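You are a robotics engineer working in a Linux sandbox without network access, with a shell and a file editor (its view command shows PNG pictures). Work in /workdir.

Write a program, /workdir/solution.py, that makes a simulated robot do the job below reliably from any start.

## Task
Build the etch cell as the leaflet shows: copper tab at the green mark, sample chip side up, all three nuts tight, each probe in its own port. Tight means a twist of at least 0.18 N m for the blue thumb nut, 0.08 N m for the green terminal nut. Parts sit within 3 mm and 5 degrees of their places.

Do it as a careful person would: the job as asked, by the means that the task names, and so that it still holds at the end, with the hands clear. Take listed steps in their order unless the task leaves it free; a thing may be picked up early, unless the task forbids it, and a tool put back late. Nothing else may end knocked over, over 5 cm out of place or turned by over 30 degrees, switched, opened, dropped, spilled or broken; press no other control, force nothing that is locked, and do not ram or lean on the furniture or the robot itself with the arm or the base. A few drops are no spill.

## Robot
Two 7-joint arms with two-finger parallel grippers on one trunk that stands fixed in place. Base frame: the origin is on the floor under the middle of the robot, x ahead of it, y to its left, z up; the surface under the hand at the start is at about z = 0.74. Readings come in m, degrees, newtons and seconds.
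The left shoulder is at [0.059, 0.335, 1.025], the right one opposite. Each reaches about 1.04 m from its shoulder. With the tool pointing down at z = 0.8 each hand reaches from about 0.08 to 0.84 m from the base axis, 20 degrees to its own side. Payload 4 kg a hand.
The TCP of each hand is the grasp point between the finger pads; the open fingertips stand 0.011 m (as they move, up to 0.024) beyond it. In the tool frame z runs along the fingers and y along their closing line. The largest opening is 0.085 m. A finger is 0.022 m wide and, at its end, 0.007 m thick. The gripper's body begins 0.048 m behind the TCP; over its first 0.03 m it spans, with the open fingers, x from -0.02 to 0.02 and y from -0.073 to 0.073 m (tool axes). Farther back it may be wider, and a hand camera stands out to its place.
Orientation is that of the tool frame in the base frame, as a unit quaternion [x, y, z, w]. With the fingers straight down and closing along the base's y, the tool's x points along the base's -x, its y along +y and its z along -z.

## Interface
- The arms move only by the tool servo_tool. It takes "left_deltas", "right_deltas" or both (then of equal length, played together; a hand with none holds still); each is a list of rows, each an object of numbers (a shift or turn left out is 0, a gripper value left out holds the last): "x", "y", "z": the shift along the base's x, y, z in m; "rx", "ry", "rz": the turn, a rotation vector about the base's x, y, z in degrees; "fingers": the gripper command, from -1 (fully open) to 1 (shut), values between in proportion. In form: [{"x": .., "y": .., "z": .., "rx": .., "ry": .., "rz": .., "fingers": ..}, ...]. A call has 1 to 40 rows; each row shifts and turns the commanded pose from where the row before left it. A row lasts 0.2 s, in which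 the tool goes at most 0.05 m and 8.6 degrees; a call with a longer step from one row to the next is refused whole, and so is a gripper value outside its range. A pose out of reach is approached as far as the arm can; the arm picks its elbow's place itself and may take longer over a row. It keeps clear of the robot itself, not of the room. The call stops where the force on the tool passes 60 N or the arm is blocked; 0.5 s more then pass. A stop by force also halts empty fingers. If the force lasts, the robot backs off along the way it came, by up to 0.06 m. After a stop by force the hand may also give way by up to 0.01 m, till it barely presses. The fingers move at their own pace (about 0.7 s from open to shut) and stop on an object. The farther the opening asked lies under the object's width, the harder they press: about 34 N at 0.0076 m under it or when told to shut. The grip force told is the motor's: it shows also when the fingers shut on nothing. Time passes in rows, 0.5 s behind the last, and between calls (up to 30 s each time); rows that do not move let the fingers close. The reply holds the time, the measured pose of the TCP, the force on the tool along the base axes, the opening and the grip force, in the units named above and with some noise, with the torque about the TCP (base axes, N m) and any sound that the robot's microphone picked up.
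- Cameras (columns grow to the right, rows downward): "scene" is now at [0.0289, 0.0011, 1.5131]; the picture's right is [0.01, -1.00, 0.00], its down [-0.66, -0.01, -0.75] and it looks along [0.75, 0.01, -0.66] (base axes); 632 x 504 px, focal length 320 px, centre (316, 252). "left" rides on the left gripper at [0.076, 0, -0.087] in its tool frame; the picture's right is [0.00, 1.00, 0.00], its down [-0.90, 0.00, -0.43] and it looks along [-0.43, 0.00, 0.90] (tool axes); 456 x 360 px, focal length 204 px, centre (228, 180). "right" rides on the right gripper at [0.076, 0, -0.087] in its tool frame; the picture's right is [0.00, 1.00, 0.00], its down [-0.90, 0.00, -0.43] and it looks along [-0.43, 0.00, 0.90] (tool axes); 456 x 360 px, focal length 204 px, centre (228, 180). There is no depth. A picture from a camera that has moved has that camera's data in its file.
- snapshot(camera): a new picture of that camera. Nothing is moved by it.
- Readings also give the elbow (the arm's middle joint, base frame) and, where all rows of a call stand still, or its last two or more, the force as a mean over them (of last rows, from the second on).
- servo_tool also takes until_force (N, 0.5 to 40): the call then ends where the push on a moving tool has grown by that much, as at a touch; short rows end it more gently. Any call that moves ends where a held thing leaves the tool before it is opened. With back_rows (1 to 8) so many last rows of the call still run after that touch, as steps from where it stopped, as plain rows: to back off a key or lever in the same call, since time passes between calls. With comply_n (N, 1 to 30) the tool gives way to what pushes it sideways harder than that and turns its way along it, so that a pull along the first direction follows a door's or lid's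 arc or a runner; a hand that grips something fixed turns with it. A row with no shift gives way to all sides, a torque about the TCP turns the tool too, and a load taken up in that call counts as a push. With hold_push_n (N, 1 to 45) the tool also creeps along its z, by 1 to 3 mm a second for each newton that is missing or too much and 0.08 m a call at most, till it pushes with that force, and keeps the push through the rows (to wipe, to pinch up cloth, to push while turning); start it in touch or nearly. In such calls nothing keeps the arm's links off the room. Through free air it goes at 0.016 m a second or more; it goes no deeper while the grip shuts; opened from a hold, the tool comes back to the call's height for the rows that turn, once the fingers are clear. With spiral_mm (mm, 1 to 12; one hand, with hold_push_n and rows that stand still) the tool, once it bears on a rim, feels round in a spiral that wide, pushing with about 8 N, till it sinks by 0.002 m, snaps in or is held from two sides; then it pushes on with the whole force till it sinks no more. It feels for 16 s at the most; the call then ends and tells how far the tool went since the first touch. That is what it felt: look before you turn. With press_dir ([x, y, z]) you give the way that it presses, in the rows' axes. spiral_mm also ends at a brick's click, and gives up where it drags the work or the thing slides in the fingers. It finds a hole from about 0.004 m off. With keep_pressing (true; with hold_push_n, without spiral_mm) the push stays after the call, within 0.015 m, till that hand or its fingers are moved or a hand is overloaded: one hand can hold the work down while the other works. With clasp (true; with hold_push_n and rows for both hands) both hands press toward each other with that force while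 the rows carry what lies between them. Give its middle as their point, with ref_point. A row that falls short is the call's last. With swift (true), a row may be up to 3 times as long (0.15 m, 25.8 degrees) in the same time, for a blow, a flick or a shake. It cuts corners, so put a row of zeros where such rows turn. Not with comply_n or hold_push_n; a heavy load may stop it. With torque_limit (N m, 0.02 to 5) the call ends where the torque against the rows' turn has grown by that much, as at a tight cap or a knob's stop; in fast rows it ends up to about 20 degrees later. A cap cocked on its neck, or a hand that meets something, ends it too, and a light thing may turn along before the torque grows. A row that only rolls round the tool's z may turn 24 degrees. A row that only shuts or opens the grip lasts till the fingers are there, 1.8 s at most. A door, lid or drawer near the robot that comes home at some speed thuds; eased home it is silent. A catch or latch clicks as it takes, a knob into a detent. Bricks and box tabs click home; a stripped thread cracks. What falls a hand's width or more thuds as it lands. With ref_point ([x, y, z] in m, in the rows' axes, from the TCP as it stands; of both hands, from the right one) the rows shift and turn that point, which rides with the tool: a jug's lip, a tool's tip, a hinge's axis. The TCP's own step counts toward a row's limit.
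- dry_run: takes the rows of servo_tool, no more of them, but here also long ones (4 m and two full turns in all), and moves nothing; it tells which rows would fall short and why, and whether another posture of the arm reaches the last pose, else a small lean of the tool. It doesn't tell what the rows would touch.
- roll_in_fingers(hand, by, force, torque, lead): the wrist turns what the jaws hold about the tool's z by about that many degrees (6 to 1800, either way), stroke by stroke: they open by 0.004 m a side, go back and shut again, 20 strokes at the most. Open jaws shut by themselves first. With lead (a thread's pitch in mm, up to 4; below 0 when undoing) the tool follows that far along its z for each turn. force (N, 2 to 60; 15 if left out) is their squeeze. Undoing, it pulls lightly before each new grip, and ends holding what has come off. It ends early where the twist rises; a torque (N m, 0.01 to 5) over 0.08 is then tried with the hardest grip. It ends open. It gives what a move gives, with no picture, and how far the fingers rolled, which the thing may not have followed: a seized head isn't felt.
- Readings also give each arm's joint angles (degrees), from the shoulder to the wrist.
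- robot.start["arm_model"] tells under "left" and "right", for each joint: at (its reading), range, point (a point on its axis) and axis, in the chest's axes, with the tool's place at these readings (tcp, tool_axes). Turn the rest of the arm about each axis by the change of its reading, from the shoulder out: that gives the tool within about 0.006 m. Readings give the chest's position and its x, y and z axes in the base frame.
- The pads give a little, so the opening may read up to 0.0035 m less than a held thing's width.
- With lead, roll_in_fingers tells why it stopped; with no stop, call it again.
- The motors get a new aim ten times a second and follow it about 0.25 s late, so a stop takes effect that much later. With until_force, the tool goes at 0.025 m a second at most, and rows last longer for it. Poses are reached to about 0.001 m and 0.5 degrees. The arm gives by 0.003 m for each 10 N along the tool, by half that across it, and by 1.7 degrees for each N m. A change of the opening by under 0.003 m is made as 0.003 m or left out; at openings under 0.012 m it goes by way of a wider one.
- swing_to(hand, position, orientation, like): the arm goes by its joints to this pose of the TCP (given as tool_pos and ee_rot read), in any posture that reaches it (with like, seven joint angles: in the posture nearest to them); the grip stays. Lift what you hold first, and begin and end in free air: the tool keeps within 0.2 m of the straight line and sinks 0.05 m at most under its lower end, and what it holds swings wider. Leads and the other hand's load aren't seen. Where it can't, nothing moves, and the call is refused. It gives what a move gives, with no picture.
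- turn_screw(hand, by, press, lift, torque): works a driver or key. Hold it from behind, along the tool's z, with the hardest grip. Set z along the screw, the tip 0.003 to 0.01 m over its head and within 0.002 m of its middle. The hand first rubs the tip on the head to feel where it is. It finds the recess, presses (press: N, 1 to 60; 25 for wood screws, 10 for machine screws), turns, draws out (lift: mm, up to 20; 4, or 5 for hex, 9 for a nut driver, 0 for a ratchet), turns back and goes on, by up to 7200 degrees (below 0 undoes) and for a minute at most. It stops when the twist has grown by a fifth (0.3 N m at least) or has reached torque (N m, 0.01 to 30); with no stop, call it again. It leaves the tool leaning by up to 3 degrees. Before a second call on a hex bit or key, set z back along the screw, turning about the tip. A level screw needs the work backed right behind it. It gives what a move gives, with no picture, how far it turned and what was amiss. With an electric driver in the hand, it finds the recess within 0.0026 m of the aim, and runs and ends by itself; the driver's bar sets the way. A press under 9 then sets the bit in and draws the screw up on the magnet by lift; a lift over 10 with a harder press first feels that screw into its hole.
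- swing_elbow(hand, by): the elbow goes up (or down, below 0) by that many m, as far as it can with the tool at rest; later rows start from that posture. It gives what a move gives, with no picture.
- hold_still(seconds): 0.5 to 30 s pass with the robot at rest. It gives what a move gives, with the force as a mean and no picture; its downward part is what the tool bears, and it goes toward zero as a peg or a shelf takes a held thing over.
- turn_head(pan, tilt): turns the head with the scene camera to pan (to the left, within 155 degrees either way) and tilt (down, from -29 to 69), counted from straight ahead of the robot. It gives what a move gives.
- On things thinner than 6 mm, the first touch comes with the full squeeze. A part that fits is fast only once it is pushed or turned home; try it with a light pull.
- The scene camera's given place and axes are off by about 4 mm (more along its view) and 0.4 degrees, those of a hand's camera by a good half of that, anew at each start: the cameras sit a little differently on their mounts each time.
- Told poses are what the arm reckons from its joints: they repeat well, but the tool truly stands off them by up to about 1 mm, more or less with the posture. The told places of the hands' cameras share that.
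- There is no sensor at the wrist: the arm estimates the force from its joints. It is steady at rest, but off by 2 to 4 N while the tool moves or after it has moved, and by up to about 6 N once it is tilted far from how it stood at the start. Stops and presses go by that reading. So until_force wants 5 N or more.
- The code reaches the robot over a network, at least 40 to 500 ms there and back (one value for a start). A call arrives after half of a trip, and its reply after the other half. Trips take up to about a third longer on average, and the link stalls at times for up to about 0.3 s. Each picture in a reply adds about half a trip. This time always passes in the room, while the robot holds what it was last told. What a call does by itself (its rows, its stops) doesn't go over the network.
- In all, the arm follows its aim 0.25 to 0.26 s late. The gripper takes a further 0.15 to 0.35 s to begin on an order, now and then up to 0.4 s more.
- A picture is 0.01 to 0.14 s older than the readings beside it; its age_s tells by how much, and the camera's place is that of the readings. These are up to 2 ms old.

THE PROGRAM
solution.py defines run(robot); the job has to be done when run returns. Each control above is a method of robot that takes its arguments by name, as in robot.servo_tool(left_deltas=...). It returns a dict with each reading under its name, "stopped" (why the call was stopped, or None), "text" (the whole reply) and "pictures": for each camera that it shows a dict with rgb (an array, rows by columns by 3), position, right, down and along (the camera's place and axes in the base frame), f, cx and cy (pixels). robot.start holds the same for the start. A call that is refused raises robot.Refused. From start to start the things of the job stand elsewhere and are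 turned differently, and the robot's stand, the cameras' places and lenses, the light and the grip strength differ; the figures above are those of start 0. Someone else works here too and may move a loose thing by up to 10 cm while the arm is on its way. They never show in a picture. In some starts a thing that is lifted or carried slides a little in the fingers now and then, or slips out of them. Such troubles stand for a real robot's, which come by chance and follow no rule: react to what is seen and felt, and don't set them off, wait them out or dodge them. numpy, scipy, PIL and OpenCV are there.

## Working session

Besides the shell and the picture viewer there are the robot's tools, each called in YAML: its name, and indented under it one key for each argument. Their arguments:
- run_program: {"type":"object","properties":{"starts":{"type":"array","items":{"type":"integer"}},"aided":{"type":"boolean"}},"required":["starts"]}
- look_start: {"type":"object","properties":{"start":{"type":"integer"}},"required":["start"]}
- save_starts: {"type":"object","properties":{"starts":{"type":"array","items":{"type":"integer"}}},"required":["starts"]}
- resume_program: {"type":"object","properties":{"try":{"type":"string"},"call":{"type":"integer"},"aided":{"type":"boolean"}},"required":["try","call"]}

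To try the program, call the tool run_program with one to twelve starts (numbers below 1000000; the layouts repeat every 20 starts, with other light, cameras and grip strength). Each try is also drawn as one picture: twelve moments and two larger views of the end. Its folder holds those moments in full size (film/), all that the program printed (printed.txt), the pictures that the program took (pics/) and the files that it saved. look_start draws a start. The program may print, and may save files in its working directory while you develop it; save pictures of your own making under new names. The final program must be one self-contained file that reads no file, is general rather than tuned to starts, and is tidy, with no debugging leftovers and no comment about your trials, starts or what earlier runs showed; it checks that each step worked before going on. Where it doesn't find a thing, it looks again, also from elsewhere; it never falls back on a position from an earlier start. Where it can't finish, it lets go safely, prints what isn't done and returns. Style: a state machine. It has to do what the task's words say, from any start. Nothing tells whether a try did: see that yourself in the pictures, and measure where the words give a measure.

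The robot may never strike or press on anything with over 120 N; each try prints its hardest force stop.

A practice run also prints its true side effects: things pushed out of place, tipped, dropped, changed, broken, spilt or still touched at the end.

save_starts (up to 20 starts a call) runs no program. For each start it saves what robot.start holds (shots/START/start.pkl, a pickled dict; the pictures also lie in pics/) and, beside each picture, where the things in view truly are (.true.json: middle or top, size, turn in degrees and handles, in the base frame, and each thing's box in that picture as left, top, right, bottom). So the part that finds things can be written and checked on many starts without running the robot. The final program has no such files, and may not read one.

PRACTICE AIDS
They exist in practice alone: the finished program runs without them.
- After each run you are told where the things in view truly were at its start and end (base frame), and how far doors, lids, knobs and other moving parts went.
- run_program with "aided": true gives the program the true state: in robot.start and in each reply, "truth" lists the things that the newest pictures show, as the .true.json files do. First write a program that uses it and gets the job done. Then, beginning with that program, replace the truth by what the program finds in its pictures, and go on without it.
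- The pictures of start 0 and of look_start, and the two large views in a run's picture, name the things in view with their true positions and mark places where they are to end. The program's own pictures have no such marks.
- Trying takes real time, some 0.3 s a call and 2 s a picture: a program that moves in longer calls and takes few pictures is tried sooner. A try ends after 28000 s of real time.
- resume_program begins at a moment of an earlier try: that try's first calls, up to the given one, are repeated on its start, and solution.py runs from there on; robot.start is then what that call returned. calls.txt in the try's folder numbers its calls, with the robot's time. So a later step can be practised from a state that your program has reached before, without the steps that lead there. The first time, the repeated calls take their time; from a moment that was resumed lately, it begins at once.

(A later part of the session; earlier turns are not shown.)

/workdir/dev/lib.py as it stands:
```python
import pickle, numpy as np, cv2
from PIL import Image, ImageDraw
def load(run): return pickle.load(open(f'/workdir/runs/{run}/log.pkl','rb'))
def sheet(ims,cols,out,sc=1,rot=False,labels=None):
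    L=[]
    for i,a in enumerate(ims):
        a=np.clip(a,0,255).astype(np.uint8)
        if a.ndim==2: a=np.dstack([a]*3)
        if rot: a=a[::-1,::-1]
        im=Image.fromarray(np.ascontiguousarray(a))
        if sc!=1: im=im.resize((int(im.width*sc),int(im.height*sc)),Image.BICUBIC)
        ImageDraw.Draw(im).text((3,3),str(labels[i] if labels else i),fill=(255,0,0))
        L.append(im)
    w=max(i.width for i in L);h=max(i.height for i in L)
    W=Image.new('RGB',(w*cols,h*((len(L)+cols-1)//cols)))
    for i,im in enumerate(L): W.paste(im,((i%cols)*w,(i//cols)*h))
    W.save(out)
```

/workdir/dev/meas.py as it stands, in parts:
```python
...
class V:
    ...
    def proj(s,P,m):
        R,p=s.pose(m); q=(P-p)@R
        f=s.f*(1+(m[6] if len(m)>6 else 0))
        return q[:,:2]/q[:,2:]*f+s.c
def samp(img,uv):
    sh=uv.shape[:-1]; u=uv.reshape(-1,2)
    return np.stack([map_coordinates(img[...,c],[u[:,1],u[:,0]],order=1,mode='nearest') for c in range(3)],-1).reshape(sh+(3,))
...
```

View /workdir/pics/m.png

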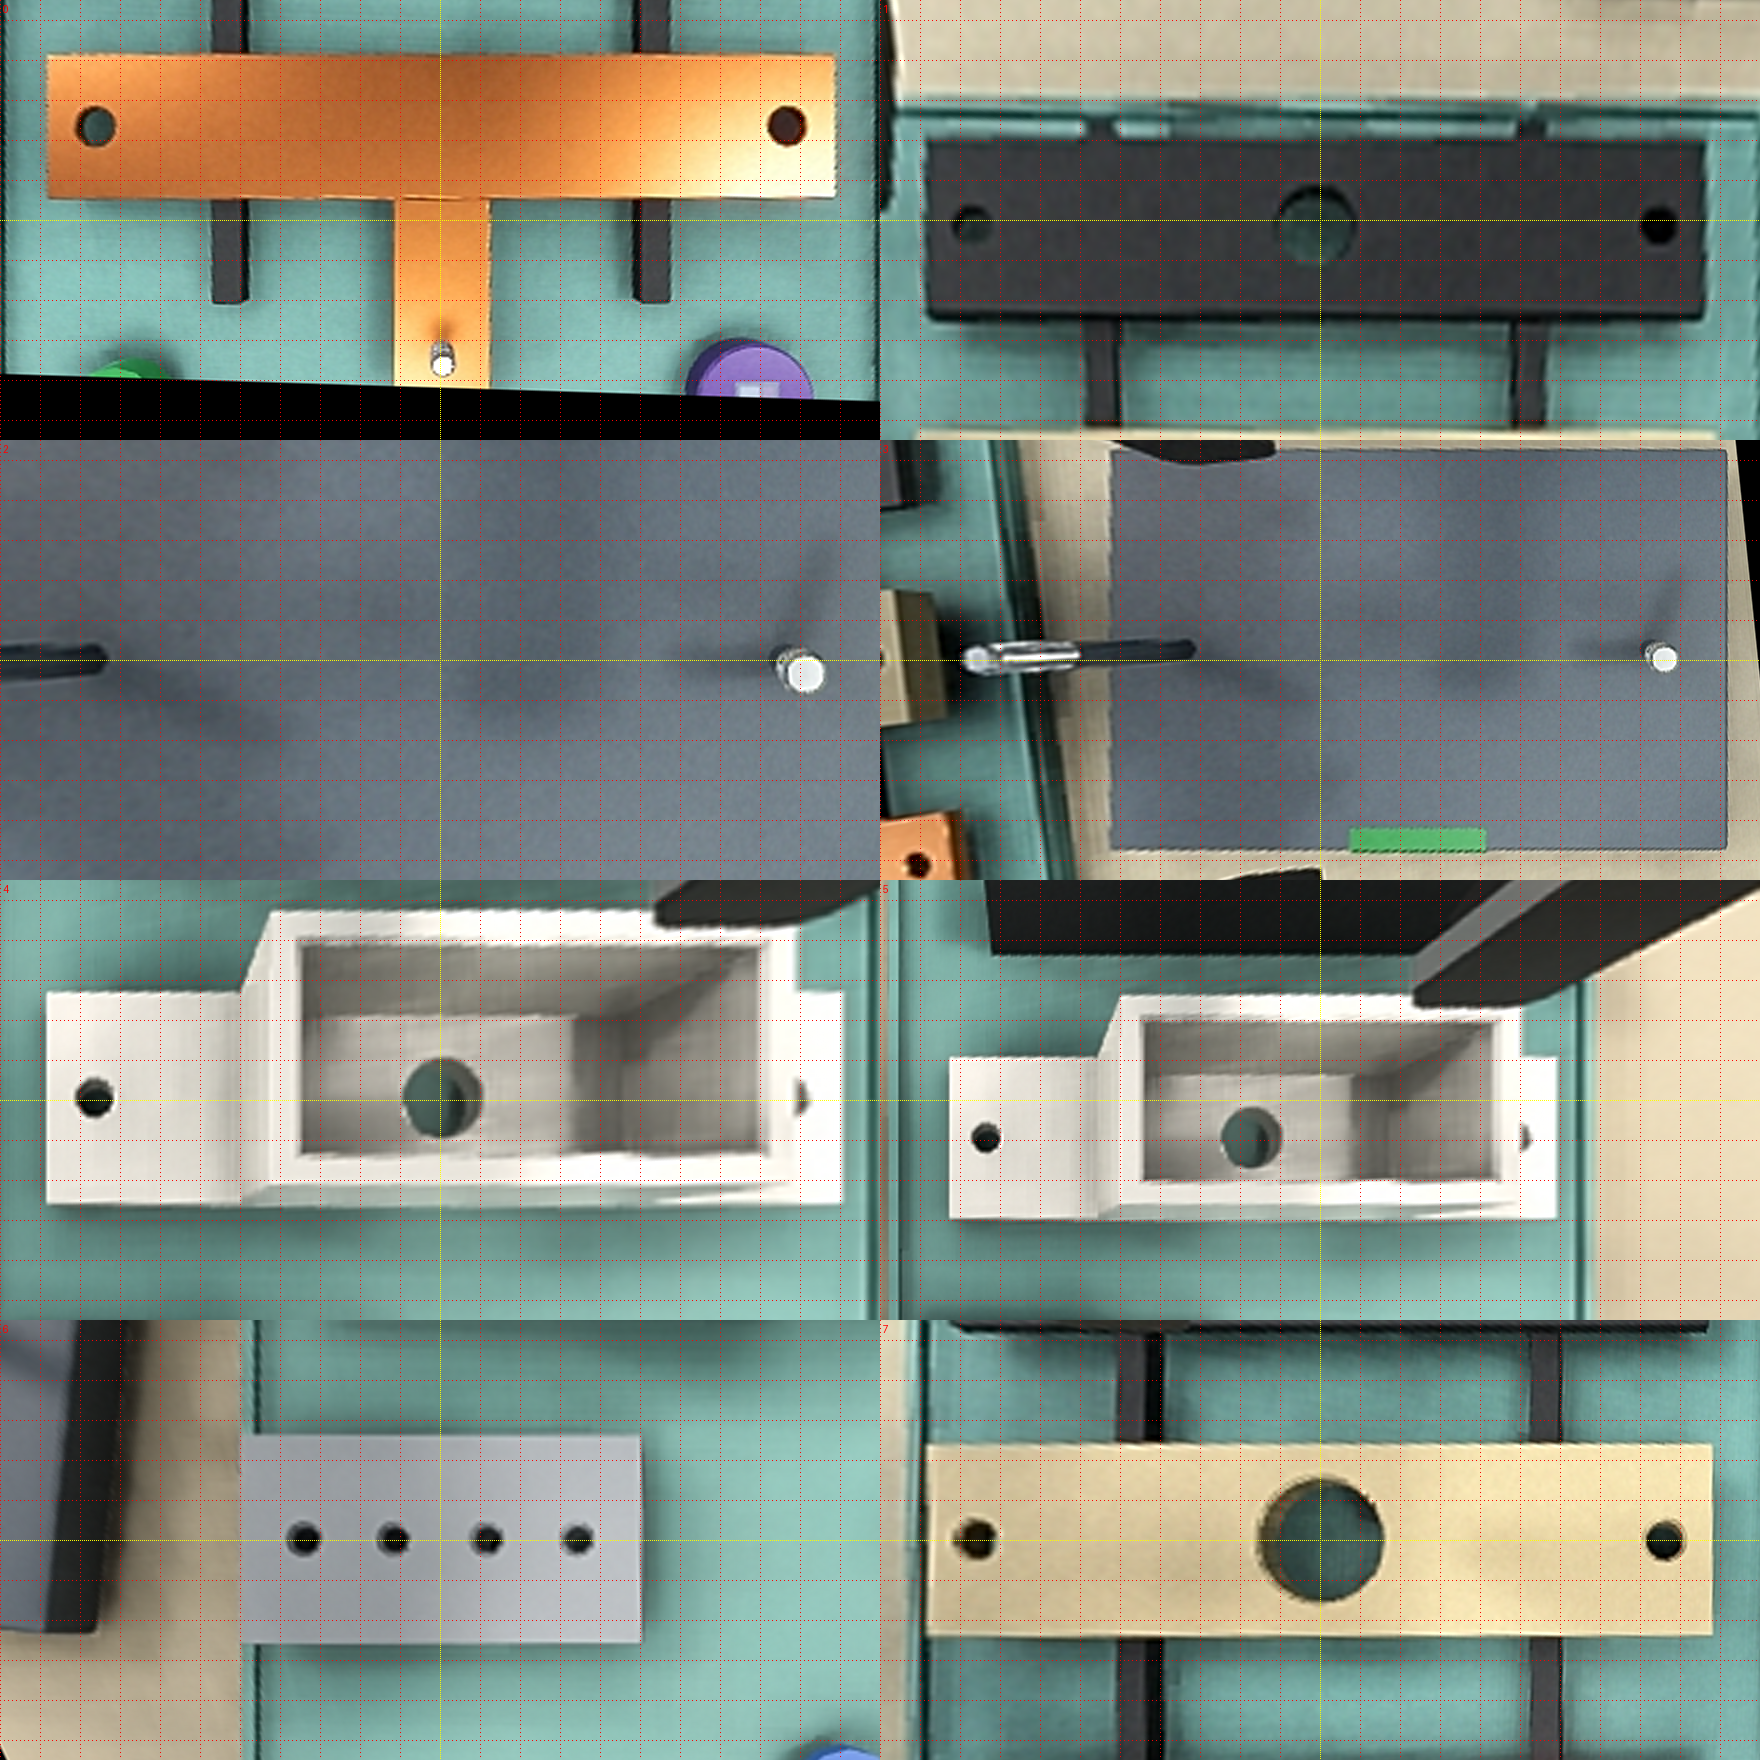

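```bash
cd /workdir
cat > solution.py <<'E'
import numpy as np, time, os, pickle
from scipy.spatial.transform import Rotation as Rot

DOWN = Rot.from_quat([0,1,0,0])
def Rz(a): return Rot.from_euler('z',a,degrees=True)
def Ry(a): return Rot.from_euler('y',a,degrees=True)
def run(robot):
    F=open('log.txt','w')
    def P(*a): print(*a,file=F,flush=True)
    st = {'r': robot.start}
    h='left'
    cmd=[None,None]
    def sync():
        r=st['r']; cmd[0]=np.array(r[h+'_tool_pos']); cmd[1]=Rot.from_quat(r[h+'_ee_rot'])
    def rep(tag):
        r=st['r']
        e=(Rot.from_quat(r[h+'_ee_rot'])*cmd[1].inv()).as_rotvec(degrees=True)
        P(tag,'t',r['time_s'],'err',np.round((np.array(r[h+'_tool_pos'])-cmd[0])*1000,1), np.round(e,2), r['stopped'], r[h+'_contact_force'], r[h+'_wrist_torque'][2])
    def move(pos, rot, step=0.04, still=0, tag='move',**kw):
        d = np.array(pos)-cmd[0]; rv = (rot*cmd[1].inv()).as_rotvec(degrees=True)
        n = int(max(np.ceil(np.linalg.norm(d)/step), np.ceil(np.linalg.norm(rv)/8.4), 1))
        rows = [dict(x=d[0]/n,y=d[1]/n,z=d[2]/n,rx=rv[0]/n,ry=rv[1]/n,rz=rv[2]/n) for _ in range(n)]+[{'x':0.0}]*still
        st['r'] = robot.servo_tool(**{h+'_deltas':rows},**kw)
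        cmd[0]=np.array(pos,float); cmd[1]=rot
        rep(tag)
    R=Rz(90)*DOWN
    st['r']=robot.swing_to(hand='right',position=[0.45,-0.35,0.98],orientation=list((Rz(-90)*DOWN).as_quat()),like=[-20,40,-60,90,35,70,50]); P(st['r']['text'])
    st['r']=robot.swing_to(hand='left',position=[0.6,0.05,0.92],orientation=list(R.as_quat()),like=[0,45,-45,70,35,75,50]); P(st['r']['text'])
    sync()
    rng=np.random.default_rng(0)
    C=np.array([0.63,0.02,0.88])
    for k in range(5): move(C+rng.uniform(-.02,.02,3),R)
    for k in range(5): move(C+rng.uniform(-.02,.02,3),R,still=4,tag='still4')
    for k in range(5): move(C+rng.uniform(-.01,.01,3),R,step=.002,tag='slow')
    for k in range(3):
        move(C+[0,0,.02],R)
        for j in range(8): move(C+[0,0,.02-.002*(j+1)],R,tag=' down2')
    for k in range(3):
        move(C+[0,0,.02],R); move(C,R,until_force=8,tag='until')
        for j in range(4):
            e=np.array(st['r'][h+'_tool_pos'])-C
            move(cmd[0]-e,R,tag='  fix'); P('     to goal',np.round((np.array(st['r'][h+'_tool_pos'])-C)*1e3,1))
    P(st['r']['text'])
    move([0.42,0.1,0.88],R); move([0.42,0.1,0.78],R)
    st['r']=robot.servo_tool(left_deltas=[{'fingers':0.3}]); rep('f')
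    st['r']=robot.hold_still(seconds=0.5); rep('hold')
    for k in range(2):
        move([0.42,0.1,0.755],R,step=0.002,until_force=5,tag='touch'); P(st['r']['text'])
        st['r']=robot.servo_tool(left_deltas=[{'x':0.0}]*2); rep('zero'); P(st['r']['left_tool_pos'])
        st['r']=robot.servo_tool(left_deltas=[{'z':0.01}]); P('up10',st['r']['left_tool_pos'],st['r']['left_contact_force'])
        sync()
    move([0.42,0.1,0.85],R)
    for by in (30,200):
        st['r']=robot.roll_in_fingers(hand='left',by=by,force=15,torque=0.2,lead=1.25); P(st['r']['text']); P([k for k in st['r'] if 'left' not in k and 'right' not in k])
    try:
        r=robot.dry_run(left_deltas=[{'x':0.5}]); P(r)
    except Exception as e: P('ERR',e)
E
```

```text
(no output)
```

run_program:
  starts: [6]

```text
start 6: the program ran to its end; ended at 103 s after 76 calls; force stops 0; side effects: none; picture: runs/005_start6/film.png
truly, at the start (base frame, m): etch cell base middle [0.668, -0.092, 0.779], turned -90.0 degrees; copper contact plate middle [0.553, 0.298, 0.761], turned 98.0 degrees; beige sample plate middle [0.672, 0.185, 0.761], turned -90.0 degrees; purple chip sample middle [0.525, 0.105, 0.753], turned -90.0 degrees; black seal plate middle [0.75, 0.185, 0.758], turned -90.0 degrees; white cell body middle [0.685, -0.345, 0.775], turned -90.0 degrees; orange spacer ring middle [0.6, -0.373, 0.75], turned -90.0 degrees; orange spacer ring middle [0.6, -0.429, 0.75], turned -90.0 degrees; grey cell lid middle [0.595, -0.283, 0.756], turned -90.0 degrees; red counter electrode middle [0.762, -0.367, 0.787], turned -90.0 degrees; blue reference electrode middle [0.762, -0.279, 0.787], turned -90.0 degrees; black heat probe middle [0.762, -0.411, 0.787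], turned -90.0 degrees; yellow gas tube middle [0.762, -0.323, 0.787], turned -90.0 degrees; blue thumb nut middle [0.515, -0.336, 0.756], turned 98.0 degrees; blue thumb nut middle [0.613, -0.528, 0.748], turned -94.0 degrees; green terminal nut middle [0.813, 0.155, 0.75], turned 78.0 degrees
truly, at the end (base frame, m): etch cell base middle [0.668, -0.092, 0.779], turned -90.0 degrees; copper contact plate middle [0.553, 0.298, 0.761], turned 98.0 degrees; beige sample plate middle [0.672, 0.185, 0.761], turned -90.0 degrees; purple chip sample middle [0.525, 0.105, 0.753], turned -90.0 degrees; black seal plate middle [0.75, 0.185, 0.758], turned -90.0 degrees; white cell body middle [0.685, -0.345, 0.775], turned -90.0 degrees; orange spacer ring middle [0.6, -0.373, 0.75], turned -90.0 degrees; orange spacer ring middle [0.6, -0.429, 0.75], turned -90.0 degrees; grey cell lid middle [0.595, -0.283, 0.756], turned -90.0 degrees; red counter electrode middle [0.762, -0.367, 0.787], turned -90.0 degrees; blue reference electrode middle [0.762, -0.279, 0.787], turned -90.0 degrees; black heat probe middle [0.762, -0.411, 0.787], turned -90.0 degrees; yellow gas tube middle [0.762, -0.323, 0.787], turned -90.0 degrees; blue thumb nut middle [0.515, -0.336, 0.756], turned 98.0 degrees; green terminal nut middle [0.813, 0.155, 0.75], turned 78.0 degrees; plate parts board middle [0.64, 0.185, 0.748], turned -90.0 degrees
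```

```bash
cd /workdir; grep -v -e '^right_[tecwog]' -e '^chest' -e '^head' runs/005_start6/log.txt | cut -c1-420
```

```text
time_s: 11.9
left_tool_pos: [0.5236, 0.1459, 1.0138]
left_ee_rot: [0.0, 1.0, 0.0, 0.0]
left_contact_force: [0.2, 0.9, 0.2]
left_wrist_torque: [-0.12, 0.07, 0.08]
left_opening: 0.0853
left_grasp_force: 0.0
left_joint angles: [-1.8, 33.1, -41.2, 75.4, 21.5, 79.3, 141.3]
left_elbow: [0.2859, 0.344, 1.38]
right_joint angles: [-42.2, 23.7, -54.3, 100.3, 21.0, 66.7, 71.5]
time_s: 17.6
left_tool_pos: [0.6003, 0.0498, 0.9201]
left_ee_rot: [0.708, -0.706, 0.0, 0.001]
left_contact_force: [0.4, -1.1, -1.5]
left_wrist_torque: [0.04, 0.02, 0.18]
left_opening: 0.0853
left_grasp_force: 0.0
left_joint angles: [10.9, 52.5, -40.9, 57.9, 31.8, 79.4, 44.6]
left_elbow: [0.387, 0.2741, 1.2842]
right_joint angles: [-42.2, 23.7, -54.3, 100.3, 21.0, 66.7, 71.5]
move t 18.7 err [0.2 0.3 0.5] [ 0.16 -0.   -0.32] None [-0.3, 0.4, 0.5] 0.08
move t 19.7 err [-0.8 -0.   0.1] [-0.08 -0.24 -0.32] None [-0.8, -0.1, -1.1] 0.28
move t 20.6 err [-0.6 -0.5 -0.3] [ 0.    0.16 -0.4 ] None [-0.1, -0.4, 0.3] 0.15
move t 21.6 err [-0.6  0.6  0.3] [-0.   -0.16 -0.32] None [-0.3, 0.7, -1.0] 0.04
move t 22.7 err [-0.4  0.8 -0.8] [-0.   -0.16 -0.32] None [0.7, 0.4, -1.1] 0.08
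still4 t 24.5 err [-0.9  0.2 -0.2] [-0.   -0.16 -0.32] None [-0.3, -0.4, 0.7] 0.17
still4 t 26.2 err [-0.5  0.4 -0.5] [-0.   -0.16 -0.32] None [-0.1, 0.4, 0.1] 0.22
still4 t 27.8 err [-0.4 -0.  -0.2] [-0.   -0.16 -0.32] None [0.7, 0.0, -0.2] 0.26
still4 t 29.4 err [-1.1  0.1  0.1] [-0.   -0.16 -0.32] None [-1.2, -1.0, -1.1] 0.18
still4 t 31.1 err [-0.8  0.5  0.1] [-0.   -0.16 -0.32] None [-0.3, 0.3, -1.3] 0.25
slow t 34.1 err [-0.8  0.6 -0.2] [-0.   -0.16 -0.32] None [0.6, -0.8, 0.7] 0.18
slow t 35.4 err [-1.   0.3 -0.1] [-0.08 -0.08 -0.32] None [-0.1, -0.6, 0.4] 0.25
slow t 37.6 err [-1.   0.1 -0.2] [-0.08 -0.08 -0.32] None [0.1, 1.3, -0.9] 0.18
slow t 39.8 err [-0.8  0.4  0.6] [-0.   -0.16 -0.32] None [-0.5, 0.0, 0.9] 0.37
slow t 41.3 err [-1.   0.  -0.3] [-0.   -0.16 -0.32] None [-0.6, 0.5, 0.2] 0.22
move t 42.1 err [-1.   0.2  0.6] [-0.08 -0.08 -0.4 ] None [0.8, 0.3, -1.1] 0.19
 down2 t 43.0 err [-0.7  0.5  0.2] [-0.   -0.16 -0.32] None [0.7, 0.1, -0.4] 0.06
 down2 t 43.8 err [-0.6  0.6  0.2] [-0.   -0.16 -0.32] None [1.4, -0.4, -0.2] 0.11
 down2 t 44.7 err [-0.6  0.6  0.2] [-0.   -0.16 -0.32] None [0.6, -0.8, -0.1] 0.2
 down2 t 45.5 err [-0.5  0.5 -0.2] [-0.   -0.16 -0.32] None [0.6, 0.0, 0.6] 0.1
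 down2 t 46.3 err [-0.6  0.3  0.6] [-0.   -0.16 -0.32] None [0.9, -0.3, 0.7] 0.28
 down2 t 47.2 err [-0.7  0.3 -0.1] [-0.   -0.16 -0.32] None [1.6, -0.9, 0.0] 0.25
 down2 t 48.0 err [-0.6  0.6  0.2] [-0.   -0.16 -0.32] None [0.9, -0.6, 0.0] 0.16
 down2 t 49.0 err [-0.6 -0.1  0. ] [-0.   -0.16 -0.49] None [0.6, 0.5, 0.1] 0.24
move t 49.8 err [-0.6  0.   0.4] [-0.08 -0.08 -0.32] None [-0.8, 0.5, -1.2] 0.28
 down2 t 50.7 err [-0.3  0.1  0.3] [-0.   -0.16 -0.32] None [-0.5, -0.1, -0.3] 0.26
 down2 t 51.5 err [-0.2  0.2  0.4] [-0.   -0.16 -0.32] None [-0.2, -0.2, -0.7] 0.14
 down2 t 52.4 err [-0.2  0.3  0.1] [-0.   -0.16 -0.32] None [-0.5, 0.3, 0.1] 0.12
 down2 t 53.2 err [-0.4  0.1 -0.1] [-0.   -0.16 -0.32] None [-0.4, -0.4, 0.2] 0.24
 down2 t 54.1 err [-0.5  0.1 -0.2] [-0.   -0.16 -0.32] None [-0.1, -0.3, 0.9] 0.27
 down2 t 54.9 err [-0.3  0.   0.4] [-0.   -0.16 -0.32] None [-0.2, -0.3, 0.7] 0.37
 down2 t 55.8 err [-0.5  0.1  0.1] [-0.   -0.16 -0.32] None [0.2, 1.0, 0.2] 0.14
 down2 t 56.6 err [-0.4  0.2 -0.3] [-0.   -0.16 -0.32] None [-0.2, 0.8, -0.5] 0.22
move t 57.4 err [-0.6 -0.7  0.6] [-0.08 -0.08 -0.4 ] None [-0.5, 0.5, -0.2] 0.08
 down2 t 58.3 err [-0.5  0.5  0.4] [-0.   -0.16 -0.32] None [-0.9, 0.1, 0.1] 0.15
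 down2 t 59.1 err [-0.4  0.5  0.2] [-0.   -0.16 -0.32] None [0.3, 0.5, -0.7] 0.29
 down2 t 60.0 err [-0.5  0.4  0. ] [-0.   -0.16 -0.32] None [0.6, 1.2, -0.2] 0.32
 down2 t 60.8 err [-0.5  0.5  0. ] [-0.   -0.16 -0.32] None [0.8, 1.3, -0.3] 0.26
 down2 t 61.6 err [-0.4  0.1  0.7] [-0.   -0.16 -0.32] None [0.6, 1.2, 0.5] 0.27
 down2 t 62.5 err [-0.6  0.3  0.4] [-0.   -0.16 -0.32] None [0.2, 0.5, -0.6] 0.22
 down2 t 63.3 err [-0.5  0.4  0.3] [-0.   -0.16 -0.32] None [0.7, 0.3, -0.4] 0.19
 down2 t 64.2 err [-0.4  0.4  0. ] [-0.   -0.16 -0.32] None [0.2, 0.0, -0.8] 0.27
move t 65.0 err [-0.8 -0.5 -0.1] [-0.16  0.   -0.4 ] None [0.1, -0.1, 0.1] 0.26
until t 66.5 err [-0.4  0.7  0.5] [-0.   -0.16 -0.32] None [-1.2, -0.7, 0.6] 0.21
  fix t 67.3 err [-0.2  0.2 -0.1] [-0.   -0.16 -0.32] None [-1.0, 0.1, 0.3] 0.18
     to goal [ 0.2 -0.5 -0.6]
  fix t 68.2 err [-1.  -0.3  0.6] [-0.08 -0.08 -0.32] None [-1.1, -0.4, -0.2] 0.2
     to goal [-0.8 -0.5  0.7]
  fix t 69.0 err [-0.7  0.2  0.1] [-0.   -0.16 -0.32] None [-0.2, -0.7, -0.6] 0.35
     to goal [ 0.3  0.5 -0.5]
  fix t 69.8 err [-0.4  0.6  0.7] [-0.   -0.16 -0.32] None [-0.2, -1.2, -0.3] 0.29
     to goal [0.3 0.4 0.6]
move t 70.7 err [-0.8 -0.2  0.5] [-0.08 -0.08 -0.32] None [0.2, 1.0, 0.1] 0.42
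until t 72.1 err [-0.5  0.8 -0.3] [ 0.    0.   -0.32] None [0.0, -0.9, -0.9] 0.26
  fix t 73.0 err [-0.3  0.2  0. ] [-0.   -0.16 -0.32] None [1.4, -0.7, -0.3] 0.25
     to goal [ 0.2 -0.6  0.3]
  fix t 73.8 err [-0.3 -0.2  0.6] [-0.   -0.16 -0.32] None [1.2, -1.3, -0.5] 0.21
     to goal [ 0.  -0.4  0.6]
  fix t 74.7 err [-0.1  0.4  0.1] [-0.   -0.16 -0.32] None [0.6, -1.4, -1.0] 0.28
     to goal [ 0.2  0.6 -0.5]
  fix t 75.5 err [-0.2 -0.1  0.9] [-0.   -0.16 -0.32] None [0.6, -0.2, -0.9] 0.25
     to goal [-0.1 -0.5  0.8]
move t 76.3 err [-0.9 -0.4  0.8] [-0.08 -0.08 -0.4 ] None [-0.3, -1.0, -0.1] 0.27
until t 77.8 err [-0.6  0.3  0. ] [-0.   -0.16 -0.32] None [0.3, -0.6, -1.7] 0.26
  fix t 78.6 err [-1.1  0.7  0.2] [-0.   -0.16 -0.32] None [0.1, -0.7, -1.9] 0.3
     to goal [-0.5  0.4  0.2]
  fix t 79.5 err [-0.5 -0.3  0.5] [-0.   -0.16 -0.32] None [0.2, -0.2, -1.6] 0.2
     to goal [ 0.6 -1.   0.3]
  fix t 80.3 err [0.4 0.2 0.4] [-0.   -0.16 -0.32] None [-0.6, 0.5, -1.9] 0.1
     to goal [ 0.9  0.5 -0.1]
  fix t 81.2 err [0.  0.6 0.5] [-0.   -0.16 -0.32] None [-0.2, 0.4, -2.0] 0.22
     to goal [-0.4  0.4  0.1]
time_s: 81.2
left_tool_pos: [0.6296, 0.0204, 0.8801]
left_ee_rot: [-0.705, 0.709, -0.001, 0.001]
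left_contact_force: [-0.2, 0.4, -2.0]
left_wrist_torque: [-0.03, -0.21, 0.22]
left_opening: 0.0853
left_grasp_force: 0.0
left_joint angles: [15.3, 59.8, -39.3, 48.7, 33.8, 80.0, 46.1]
left_elbow: [0.4109, 0.241, 1.24]
right_joint angles: [-42.2, 23.7, -54.3, 100.3, 21.0, 66.7, 71.5]
left joints allow a turn about the tool's z of: [140.0, -240.0]
move t 83.2 err [-0.1  1.   0.5] [-0.08 -0.24 -0.32] None [-0.4, 0.2, -0.9] 0.28
move t 84.5 err [-0.3  0.3  0.2] [-0.16  0.   -0.4 ] None [-0.7, -0.3, 0.6] 0.31
f t 86.2 err [-0.2  0.4  0.4] [-0.08 -0.08 -0.4 ] None [-0.7, -0.3, 0.5] 0.31
hold t 87.3 err [-0.3  0.4  0.4] [-0.08 -0.08 -0.4 ] None [-0.7, -0.3, 0.6] 0.31
touch t 90.5 err [-0.5  0.3  8.2] [ 0.   0.  -0.4] stopped in row 12 (left hand): the force on the tool changed by as much as was asked; the commanded pose now lies on the row's line, as far along as the tool got [-0.1, 0.0, 0.4] 0.29
time_s: 90.5
left_tool_pos: [0.4195, 0.1003, 0.7632]
left_ee_rot: [-0.705, 0.71, 0.0, 0.0]
left_contact_force: [-0.1, 0.0, 0.4]
left_wrist_torque: [-0.14, -0.11, 0.29]
left_opening: 0.0303
left_grasp_force: 1.0
left_joint angles: [10.1, 45.9, -33.5, 109.4, 40.9, 37.2, 20.9]
left_elbow: [0.356, 0.2842, 1.3199]
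right_joint angles: [-42.2, 23.7, -54.3, 100.3, 21.0, 66.7, 71.5]
left joints allow a turn about the tool's z of: [180.0, -290.0]
stopped in row 12 (left hand): the force on the tool changed by as much as was asked; the commanded pose now lies on the row's line, as far along as the tool got
zero t 91.5 err [-0.3  0.4  8.2] [-0.08 -0.08 -0.4 ] None [0.0, 0.1, -0.2] 0.28
[0.4197, 0.1004, 0.7632]
up10 [0.4194, 0.1004, 0.7735] [0.3, 0.4, -1.3]
touch t 94.7 err [ 0.  -0.1  8.3] [-0.16  0.    0.16] stopped in row 8 (left hand): the force on the tool changed by as much as was asked; the commanded pose now lies on the row's line, as far along as the tool got [-0.4, -0.2, -0.7] 0.3
time_s: 94.7
left_tool_pos: [0.42, 0.0999, 0.7633]
left_ee_rot: [0.708, -0.706, 0.001, 0.001]
left_contact_force: [-0.4, -0.2, -0.7]
left_wrist_torque: [-0.1, -0.24, 0.3]
left_opening: 0.0303
left_grasp_force: 0.5
left_joint angles: [10.2, 45.8, -33.3, 109.3, 40.6, 37.2, 20.7]
left_elbow: [0.356, 0.283, 1.32]
right_joint angles: [-42.2, 23.7, -54.3, 100.3, 21.0, 66.7, 71.5]
left joints allow a turn about the tool's z of: [180.0, -290.0]
stopped in row 8 (left hand): the force on the tool changed by as much as was asked; the commanded pose now lies on the row's line, as far along as the tool got
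zero t 96.0 err [0.1 0.  8.3] [-0.08 -0.08  0.16] None [-0.4, 0.1, -1.1] 0.3
[0.4201, 0.1, 0.7633]
up10 [0.4197, 0.1003, 0.7729] [-0.4, 0.6, -1.2]
move t 98.0 err [0.6 0.3 0.7] [ 0.32 -0.    0.08] None [-0.3, 0.2, -0.8] -0.08
time_s: 100.7
left_tool_pos: [0.4204, 0.1004, 0.8504]
left_ee_rot: [0.708, -0.707, -0.003, -0.001]
left_contact_force: [-0.2, 0.1, -0.9]
left_mean force: [-0.21, 0.16, -0.88]
left_wrist_torque: [-0.05, -0.1, -0.08]
left_opening: 0.0
left_grasp_force: 23.4
left_joint angles: [5.2, 37.4, -41.1, 105.2, 31.8, 49.7, 28.0]
left_elbow: [0.3119, 0.314, 1.362]
right_mean force: [-1.15, 0.27, 0.51]
right_joint angles: [-42.2, 23.7, -54.3, 100.3, 21.0, 66.7, 71.5]
fingers rolled: 0.0
strokes: 0
stopped: the jaws are shut, and hold nothing
['stopped', 'text', 'time_s', 'chest position', 'chest axes', 'head pan, tilt', 'fingers rolled', 'strokes', 'pictures']
time_s: 102.9
left_tool_pos: [0.4204, 0.1004, 0.8504]
left_ee_rot: [0.708, -0.707, -0.003, -0.001]
left_contact_force: [-0.2, 0.1, -0.9]
left_mean force: [-0.19, 0.15, -0.87]
left_wrist_torque: [-0.05, -0.11, -0.08]
left_opening: 0.0
left_grasp_force: 23.9
left_joint angles: [5.2, 37.4, -41.1, 105.2, 31.8, 49.7, 28.0]
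left_elbow: [0.3119, 0.314, 1.362]
right_mean force: [-1.16, 0.26, 0.52]
right_joint angles: [-42.2, 23.7, -54.3, 100.3, 21.0, 66.7, 71.5]
fingers rolled: 0.0
strokes: 0
stopped: the jaws are shut, and hold nothing
['stopped', 'text', 'time_s', 'chest position', 'chest axes', 'head pan, tilt', 'fingers rolled', 'strokes', 'pictures']
{'stopped': None, 'text': 'left hand would fall short: row 1 (row 1: joint 4 at its end (1 is at the shoulder); short by 0.175 m and 0.0 degrees; no clear posture reaches the last pose from here)', 'left hand would fall short': 'row 1 (row 1: joint 4 at its end (1 is at the shoulder); short by 0.175 m and 0.0 degrees; no clear posture reaches the last pose from here)', 'pictures': {}}
```

```bash
cd /workdir
cd dev; cat > grip.py <<'E'
from meas import *
cal=pickle.load(open('cal.pkl','rb'))
L=load('004_start7'); xl,xr=cal['004_start7']; vs=[V(l['pic']) for l in L]
def tip(w): return 0.0105+np.sqrt(0.0575**2-(w/2-0.0055)**2)-0.044
def solids(w):
    e=tip(w); h=w/2
    prof=[(0.011,[(h,e),(h+.007,e),(h+.008,e-.038),(h,e-.038)]),
          (0.011,[(h+.007,e-.004),(h+.016,e-.04),(h+.007,e-.04)]),
          (0.0195,[(h+.001,e-.040),(h+.012,e-.034),(h+.016,e-.046),(.024,-.085),(.005,-.078)]),
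          (0.015,[(h+.012,e-.038),(h+.033,e-.046),(.070,-.085),(.03,-.10),(h+.012,e-.055)]),
          ]
    S=[]
    for hx,pr in prof:
        for s in(-1,1): S.append(np.array([(x,s*y,z) for x in(-hx,hx) for y,z in pr]))
    a=np.linspace(0,2*np.pi,16,endpoint=False)
    S.append(np.array([(x,y,z) for x in(-.02,.02) for y in (-.02,.02) for z in(-.05,-.08)]))
    return S
ims=[]
for i in (20,21,22,24,25,26):
    r=L[i]['r']; R=Rot.from_quat(r['left_ee_rot']); p=np.array(r['left_tool_pos'])
    im=cv2.resize(255*(vs[i].img/255)**.6,None,fx=2,fy=2,interpolation=cv2.INTER_CUBIC)
    for S in solids(r['left_opening']):
        uv=(vs[i].proj(R.apply(S)+p,xl[:7])+.5)*2
        cv2.polylines(im,[cv2.convexHull(uv.astype(np.int32))],True,(255,0,0),1)
    ims.append(im[330:])
    print(np.round(R.inv().apply(vs[i].p0-p),4),np.round(R.inv().as_matrix()@vs[i].R0,4).T.tolist())
sheet(ims,2,'../pics/m.png',1,True)
E
python3 grip.py
```

```text
[ 0.0759 -0.0002 -0.0873] [[0.0001, 1.0, 0.0001], [-0.9027, 0.0001, -0.4303], [-0.4303, -0.0, 0.9027]]
[ 0.0759 -0.0002 -0.0872] [[0.0001, 1.0, -0.0001], [-0.9027, 0.0, -0.4304], [-0.4304, 0.0001, 0.9027]]
[ 0.076  -0.0002 -0.0872] [[0.0001, 1.0, -0.0001], [-0.9027, 0.0, -0.4303], [-0.4303, 0.0001, 0.9027]]
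[ 0.0759 -0.0002 -0.0872] [[0.0001, 1.0, -0.0001], [-0.9027, 0.0, -0.4303], [-0.4303, 0.0001, 0.9027]]
[ 0.0759 -0.0001 -0.0872] [[0.0001, 1.0, -0.0001], [-0.9027, 0.0, -0.4303], [-0.4303, 0.0001, 0.9027]]
[ 0.0759 -0.0001 -0.0872] [[0.0001, 1.0, -0.0001], [-0.9027, 0.0, -0.4303], [-0.4303, 0.0001, 0.9027]]
```

View /workdir/pics/m.png

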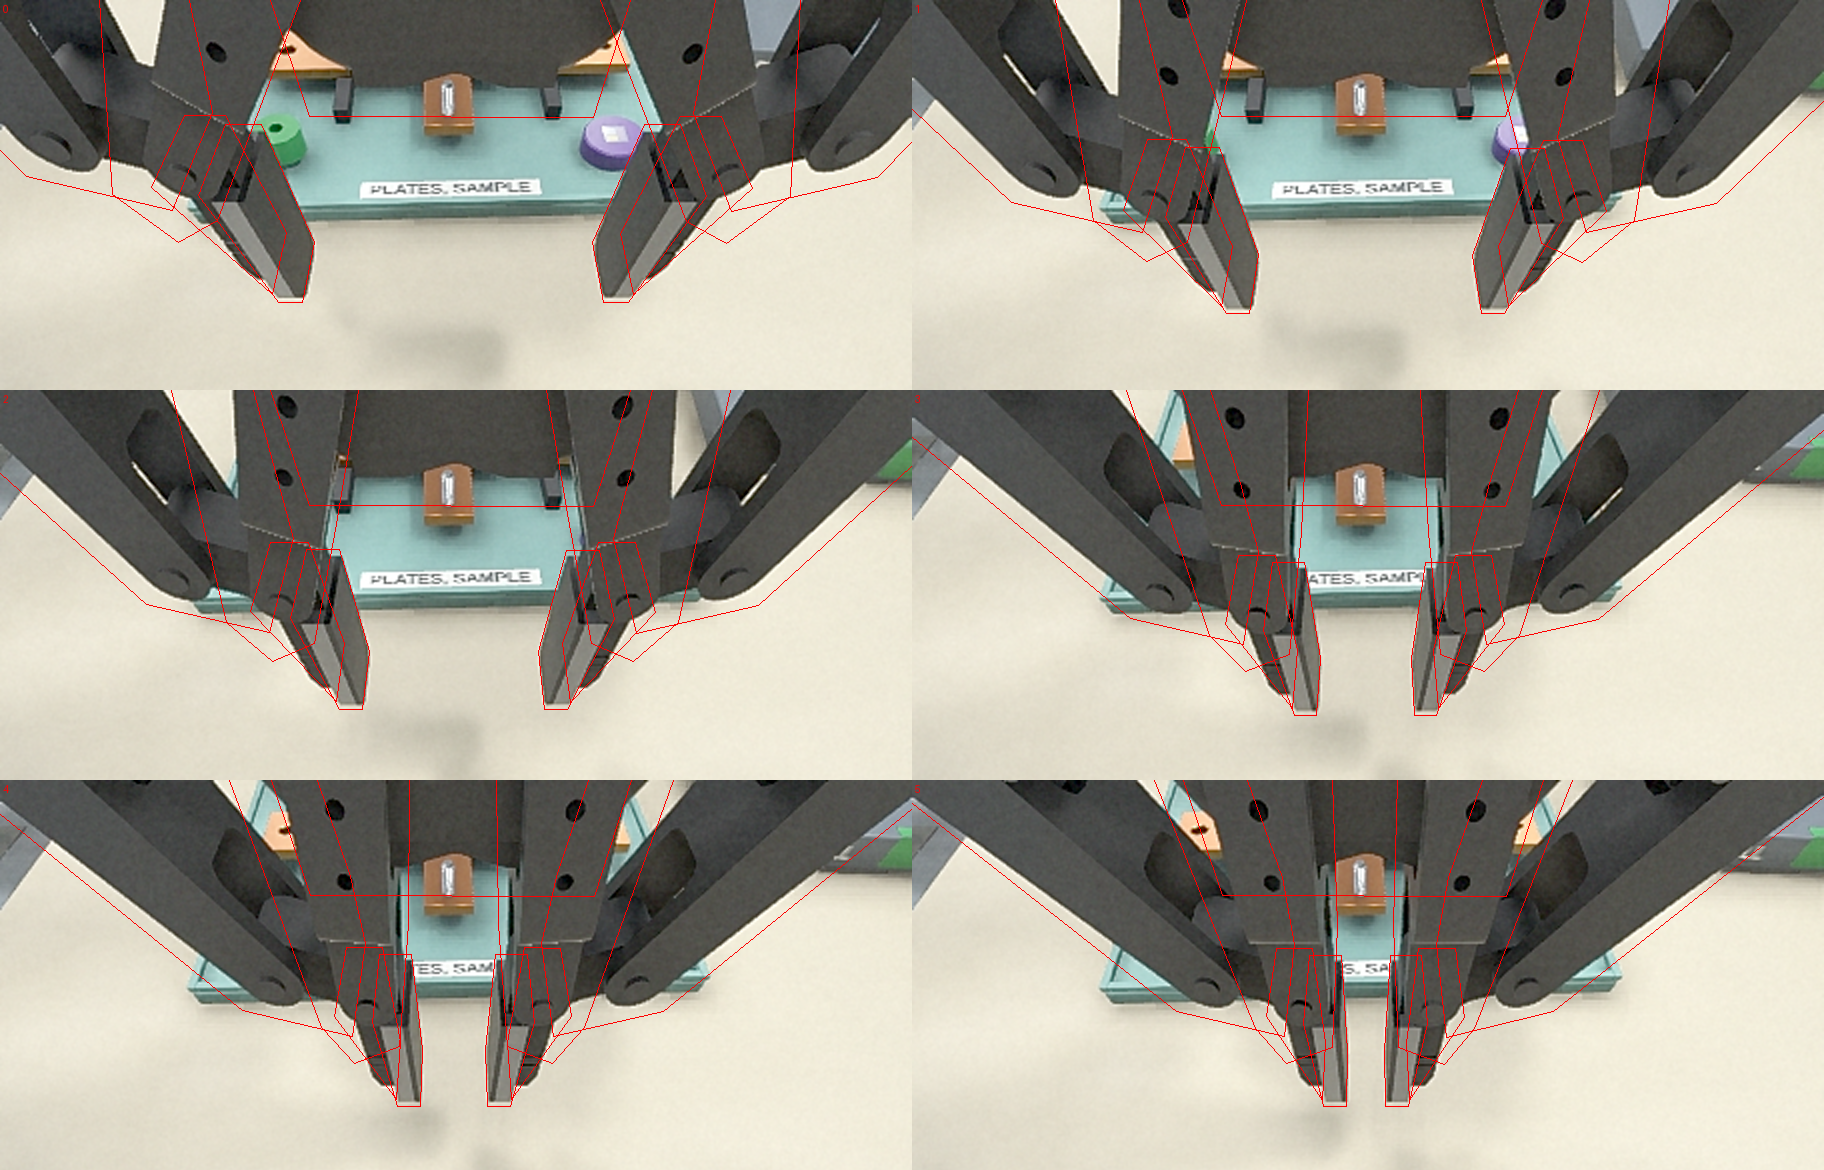

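```bash
cd /workdir/dev; cat > cols.py <<'E'
from meas import *
import json,collections,colorsys
D=collections.defaultdict(list)
spots={'etch cell base':[(0,0,.76),(0.03,-.04,.76)],'copper contact plate':[(x,.024,.761) for x in(-.07,-.03,0,.03,.07)],'beige sample plate':[(x,0,.766) for x in(-.05,.05)],
'black seal plate':[(x,0,.761) for x in(-.05,.05)],'grey cell lid':[(0,.015,.764),(0,-.015,.764)],'white cell body':[(-.07,-.01,.76),(.07,-.01,.76)],
'orange spacer ring':[(.008,0,0),(-.008,0,0),(0,.008,0),(0,-.008,0)],'blue thumb nut':[(.008,0,0),(-.008,0,0),(0,.008,0),(0,-.008,0)],'green terminal nut':[(.006,0,0),(-.006,0,0),(0,.006,0),(0,-.006,0)],'purple chip sample':[(.01,0,0),(-.01,0,0),(0,.01,0),(0,-.01,0)]}
for s in range(20):
    st=pickle.load(open(f'../shots/{s}/start.pkl','rb'))
    for c in('left','right'):
        v=V(st['pictures'][c]); T=json.load(open(f'../shots/{s}/pics/000_{c}.true.json'))['things']
        def get(P):
            uv=v.proj(P,np.zeros(6)); ok=(uv[:,0]>3)&(uv[:,0]<452)&(uv[:,1]>3)&((uv[:,1]<200)|((abs(uv[:,0]-228)<65)&(uv[:,1]<300)))
            return samp(cv2.blur(v.img,(2,2)),uv[ok])
        for t in T:
            if t['name'] not in spots or t['tilt']>0: continue
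            P=np.array(spots[t['name']],float); z=P[:,2].copy(); P[:,2]=0
            P=Rot.from_euler('z',t['yaw'],degrees=True).apply(P)+t['centre']; P[:,2]=np.where(z>0,z,t['foot_top_z'][1])
            g=get(P)
            if len(g): D[t['name']]+=list(g) if 'copper' in t['name'] else [g[np.argsort(g.max(1)-g.min(1))[len(g)//2]]]
            if t['name']=='beige sample plate':
                D['tray']+=list(get(Rot.from_euler('z',t['yaw'],degrees=True).apply([[0,-.04,0],[0.03,-.14,0]])+[*t['centre'][:2],.748]))
        D['table']+=list(get(np.array([[.42,v.p0[1]*.8,.74],[.35,v.p0[1]*.7,.74]])))
for k,l in D.items():
    a=np.array(l,np.float32); h=cv2.cvtColor(a[None]/255,cv2.COLOR_RGB2HSV)[0]
    print('%-22s'%k,len(a),'H',np.percentile(h[:,0],[0,10,50,90,100]).round(),'S',np.percentile(h[:,1],[0,10,50,90,100]).round(2),'V',np.percentile(h[:,2],[0,10,50,90,100]).round(2))
ims=[pickle.load(open(f'../shots/{s}/start.pkl','rb'))['pictures'][c]['rgb'][80:300,60:400] for s in (1,5,6,9,10,12,14,18) for c in('left','right')]
sheet(ims,4,'../pics/m.png',1.3,True)
E
python3 cols.py
```

```text
etch cell base         28 H [203. 204. 207. 209. 211.] S [0.14 0.16 0.2  0.27 0.35] V [0.4  0.44 0.5  0.58 0.62]
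copper contact plate   84 H [22. 23. 25. 37. 62.] S [0.06 0.46 0.69 0.71 0.74] V [0.41 0.5  0.71 1.   1.  ]
beige sample plate     21 H [38. 41. 44. 49. 50.] S [0.22 0.23 0.27 0.3  0.35] V [0.73 0.79 0.83 0.9  1.  ]
tray                   44 H [ 24. 169. 173. 180. 182.] S [0.21 0.27 0.3  0.34 0.69] V [0.49 0.56 0.65 0.73 0.77]
purple chip sample     30 H [233. 248. 255. 260. 268.] S [0.23 0.32 0.5  0.55 0.57] V [0.53 0.55 0.64 0.75 0.81]
black seal plate       20 H [ 27. 193. 205. 213. 243.] S [0.02 0.05 0.08 0.15 0.17] V [0.21 0.22 0.24 0.27 0.3 ]
table                  75 H [ 39.  43.  49.  64. 158.] S [0.05 0.09 0.13 0.18 0.22] V [0.62 0.76 0.84 0.93 1.  ]
white cell body        19 H [ 41.  56. 114. 193. 197.] S [0.02 0.02 0.04 0.09 0.19] V [0.79 0.82 0.9  0.95 0.96]
orange spacer ring     47 H [19. 22. 25. 27. 31.] S [0.37 0.47 0.59 0.69 0.75] V [0.41 0.64 0.76 0.9  0.96]
grey cell lid          34 H [ 30. 199. 205. 210. 214.] S [0.03 0.06 0.11 0.16 0.28] V [0.6  0.66 0.73 0.81 0.86]
blue thumb nut         37 H [212. 218. 220. 221. 221.] S [0.51 0.58 0.66 0.71 0.73] V [0.73 0.77 0.85 0.94 0.96]
green terminal nut     11 H [125. 131. 136. 139. 140.] S [0.38 0.39 0.47 0.59 0.62] V [0.38 0.43 0.66 0.77 0.79]
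```

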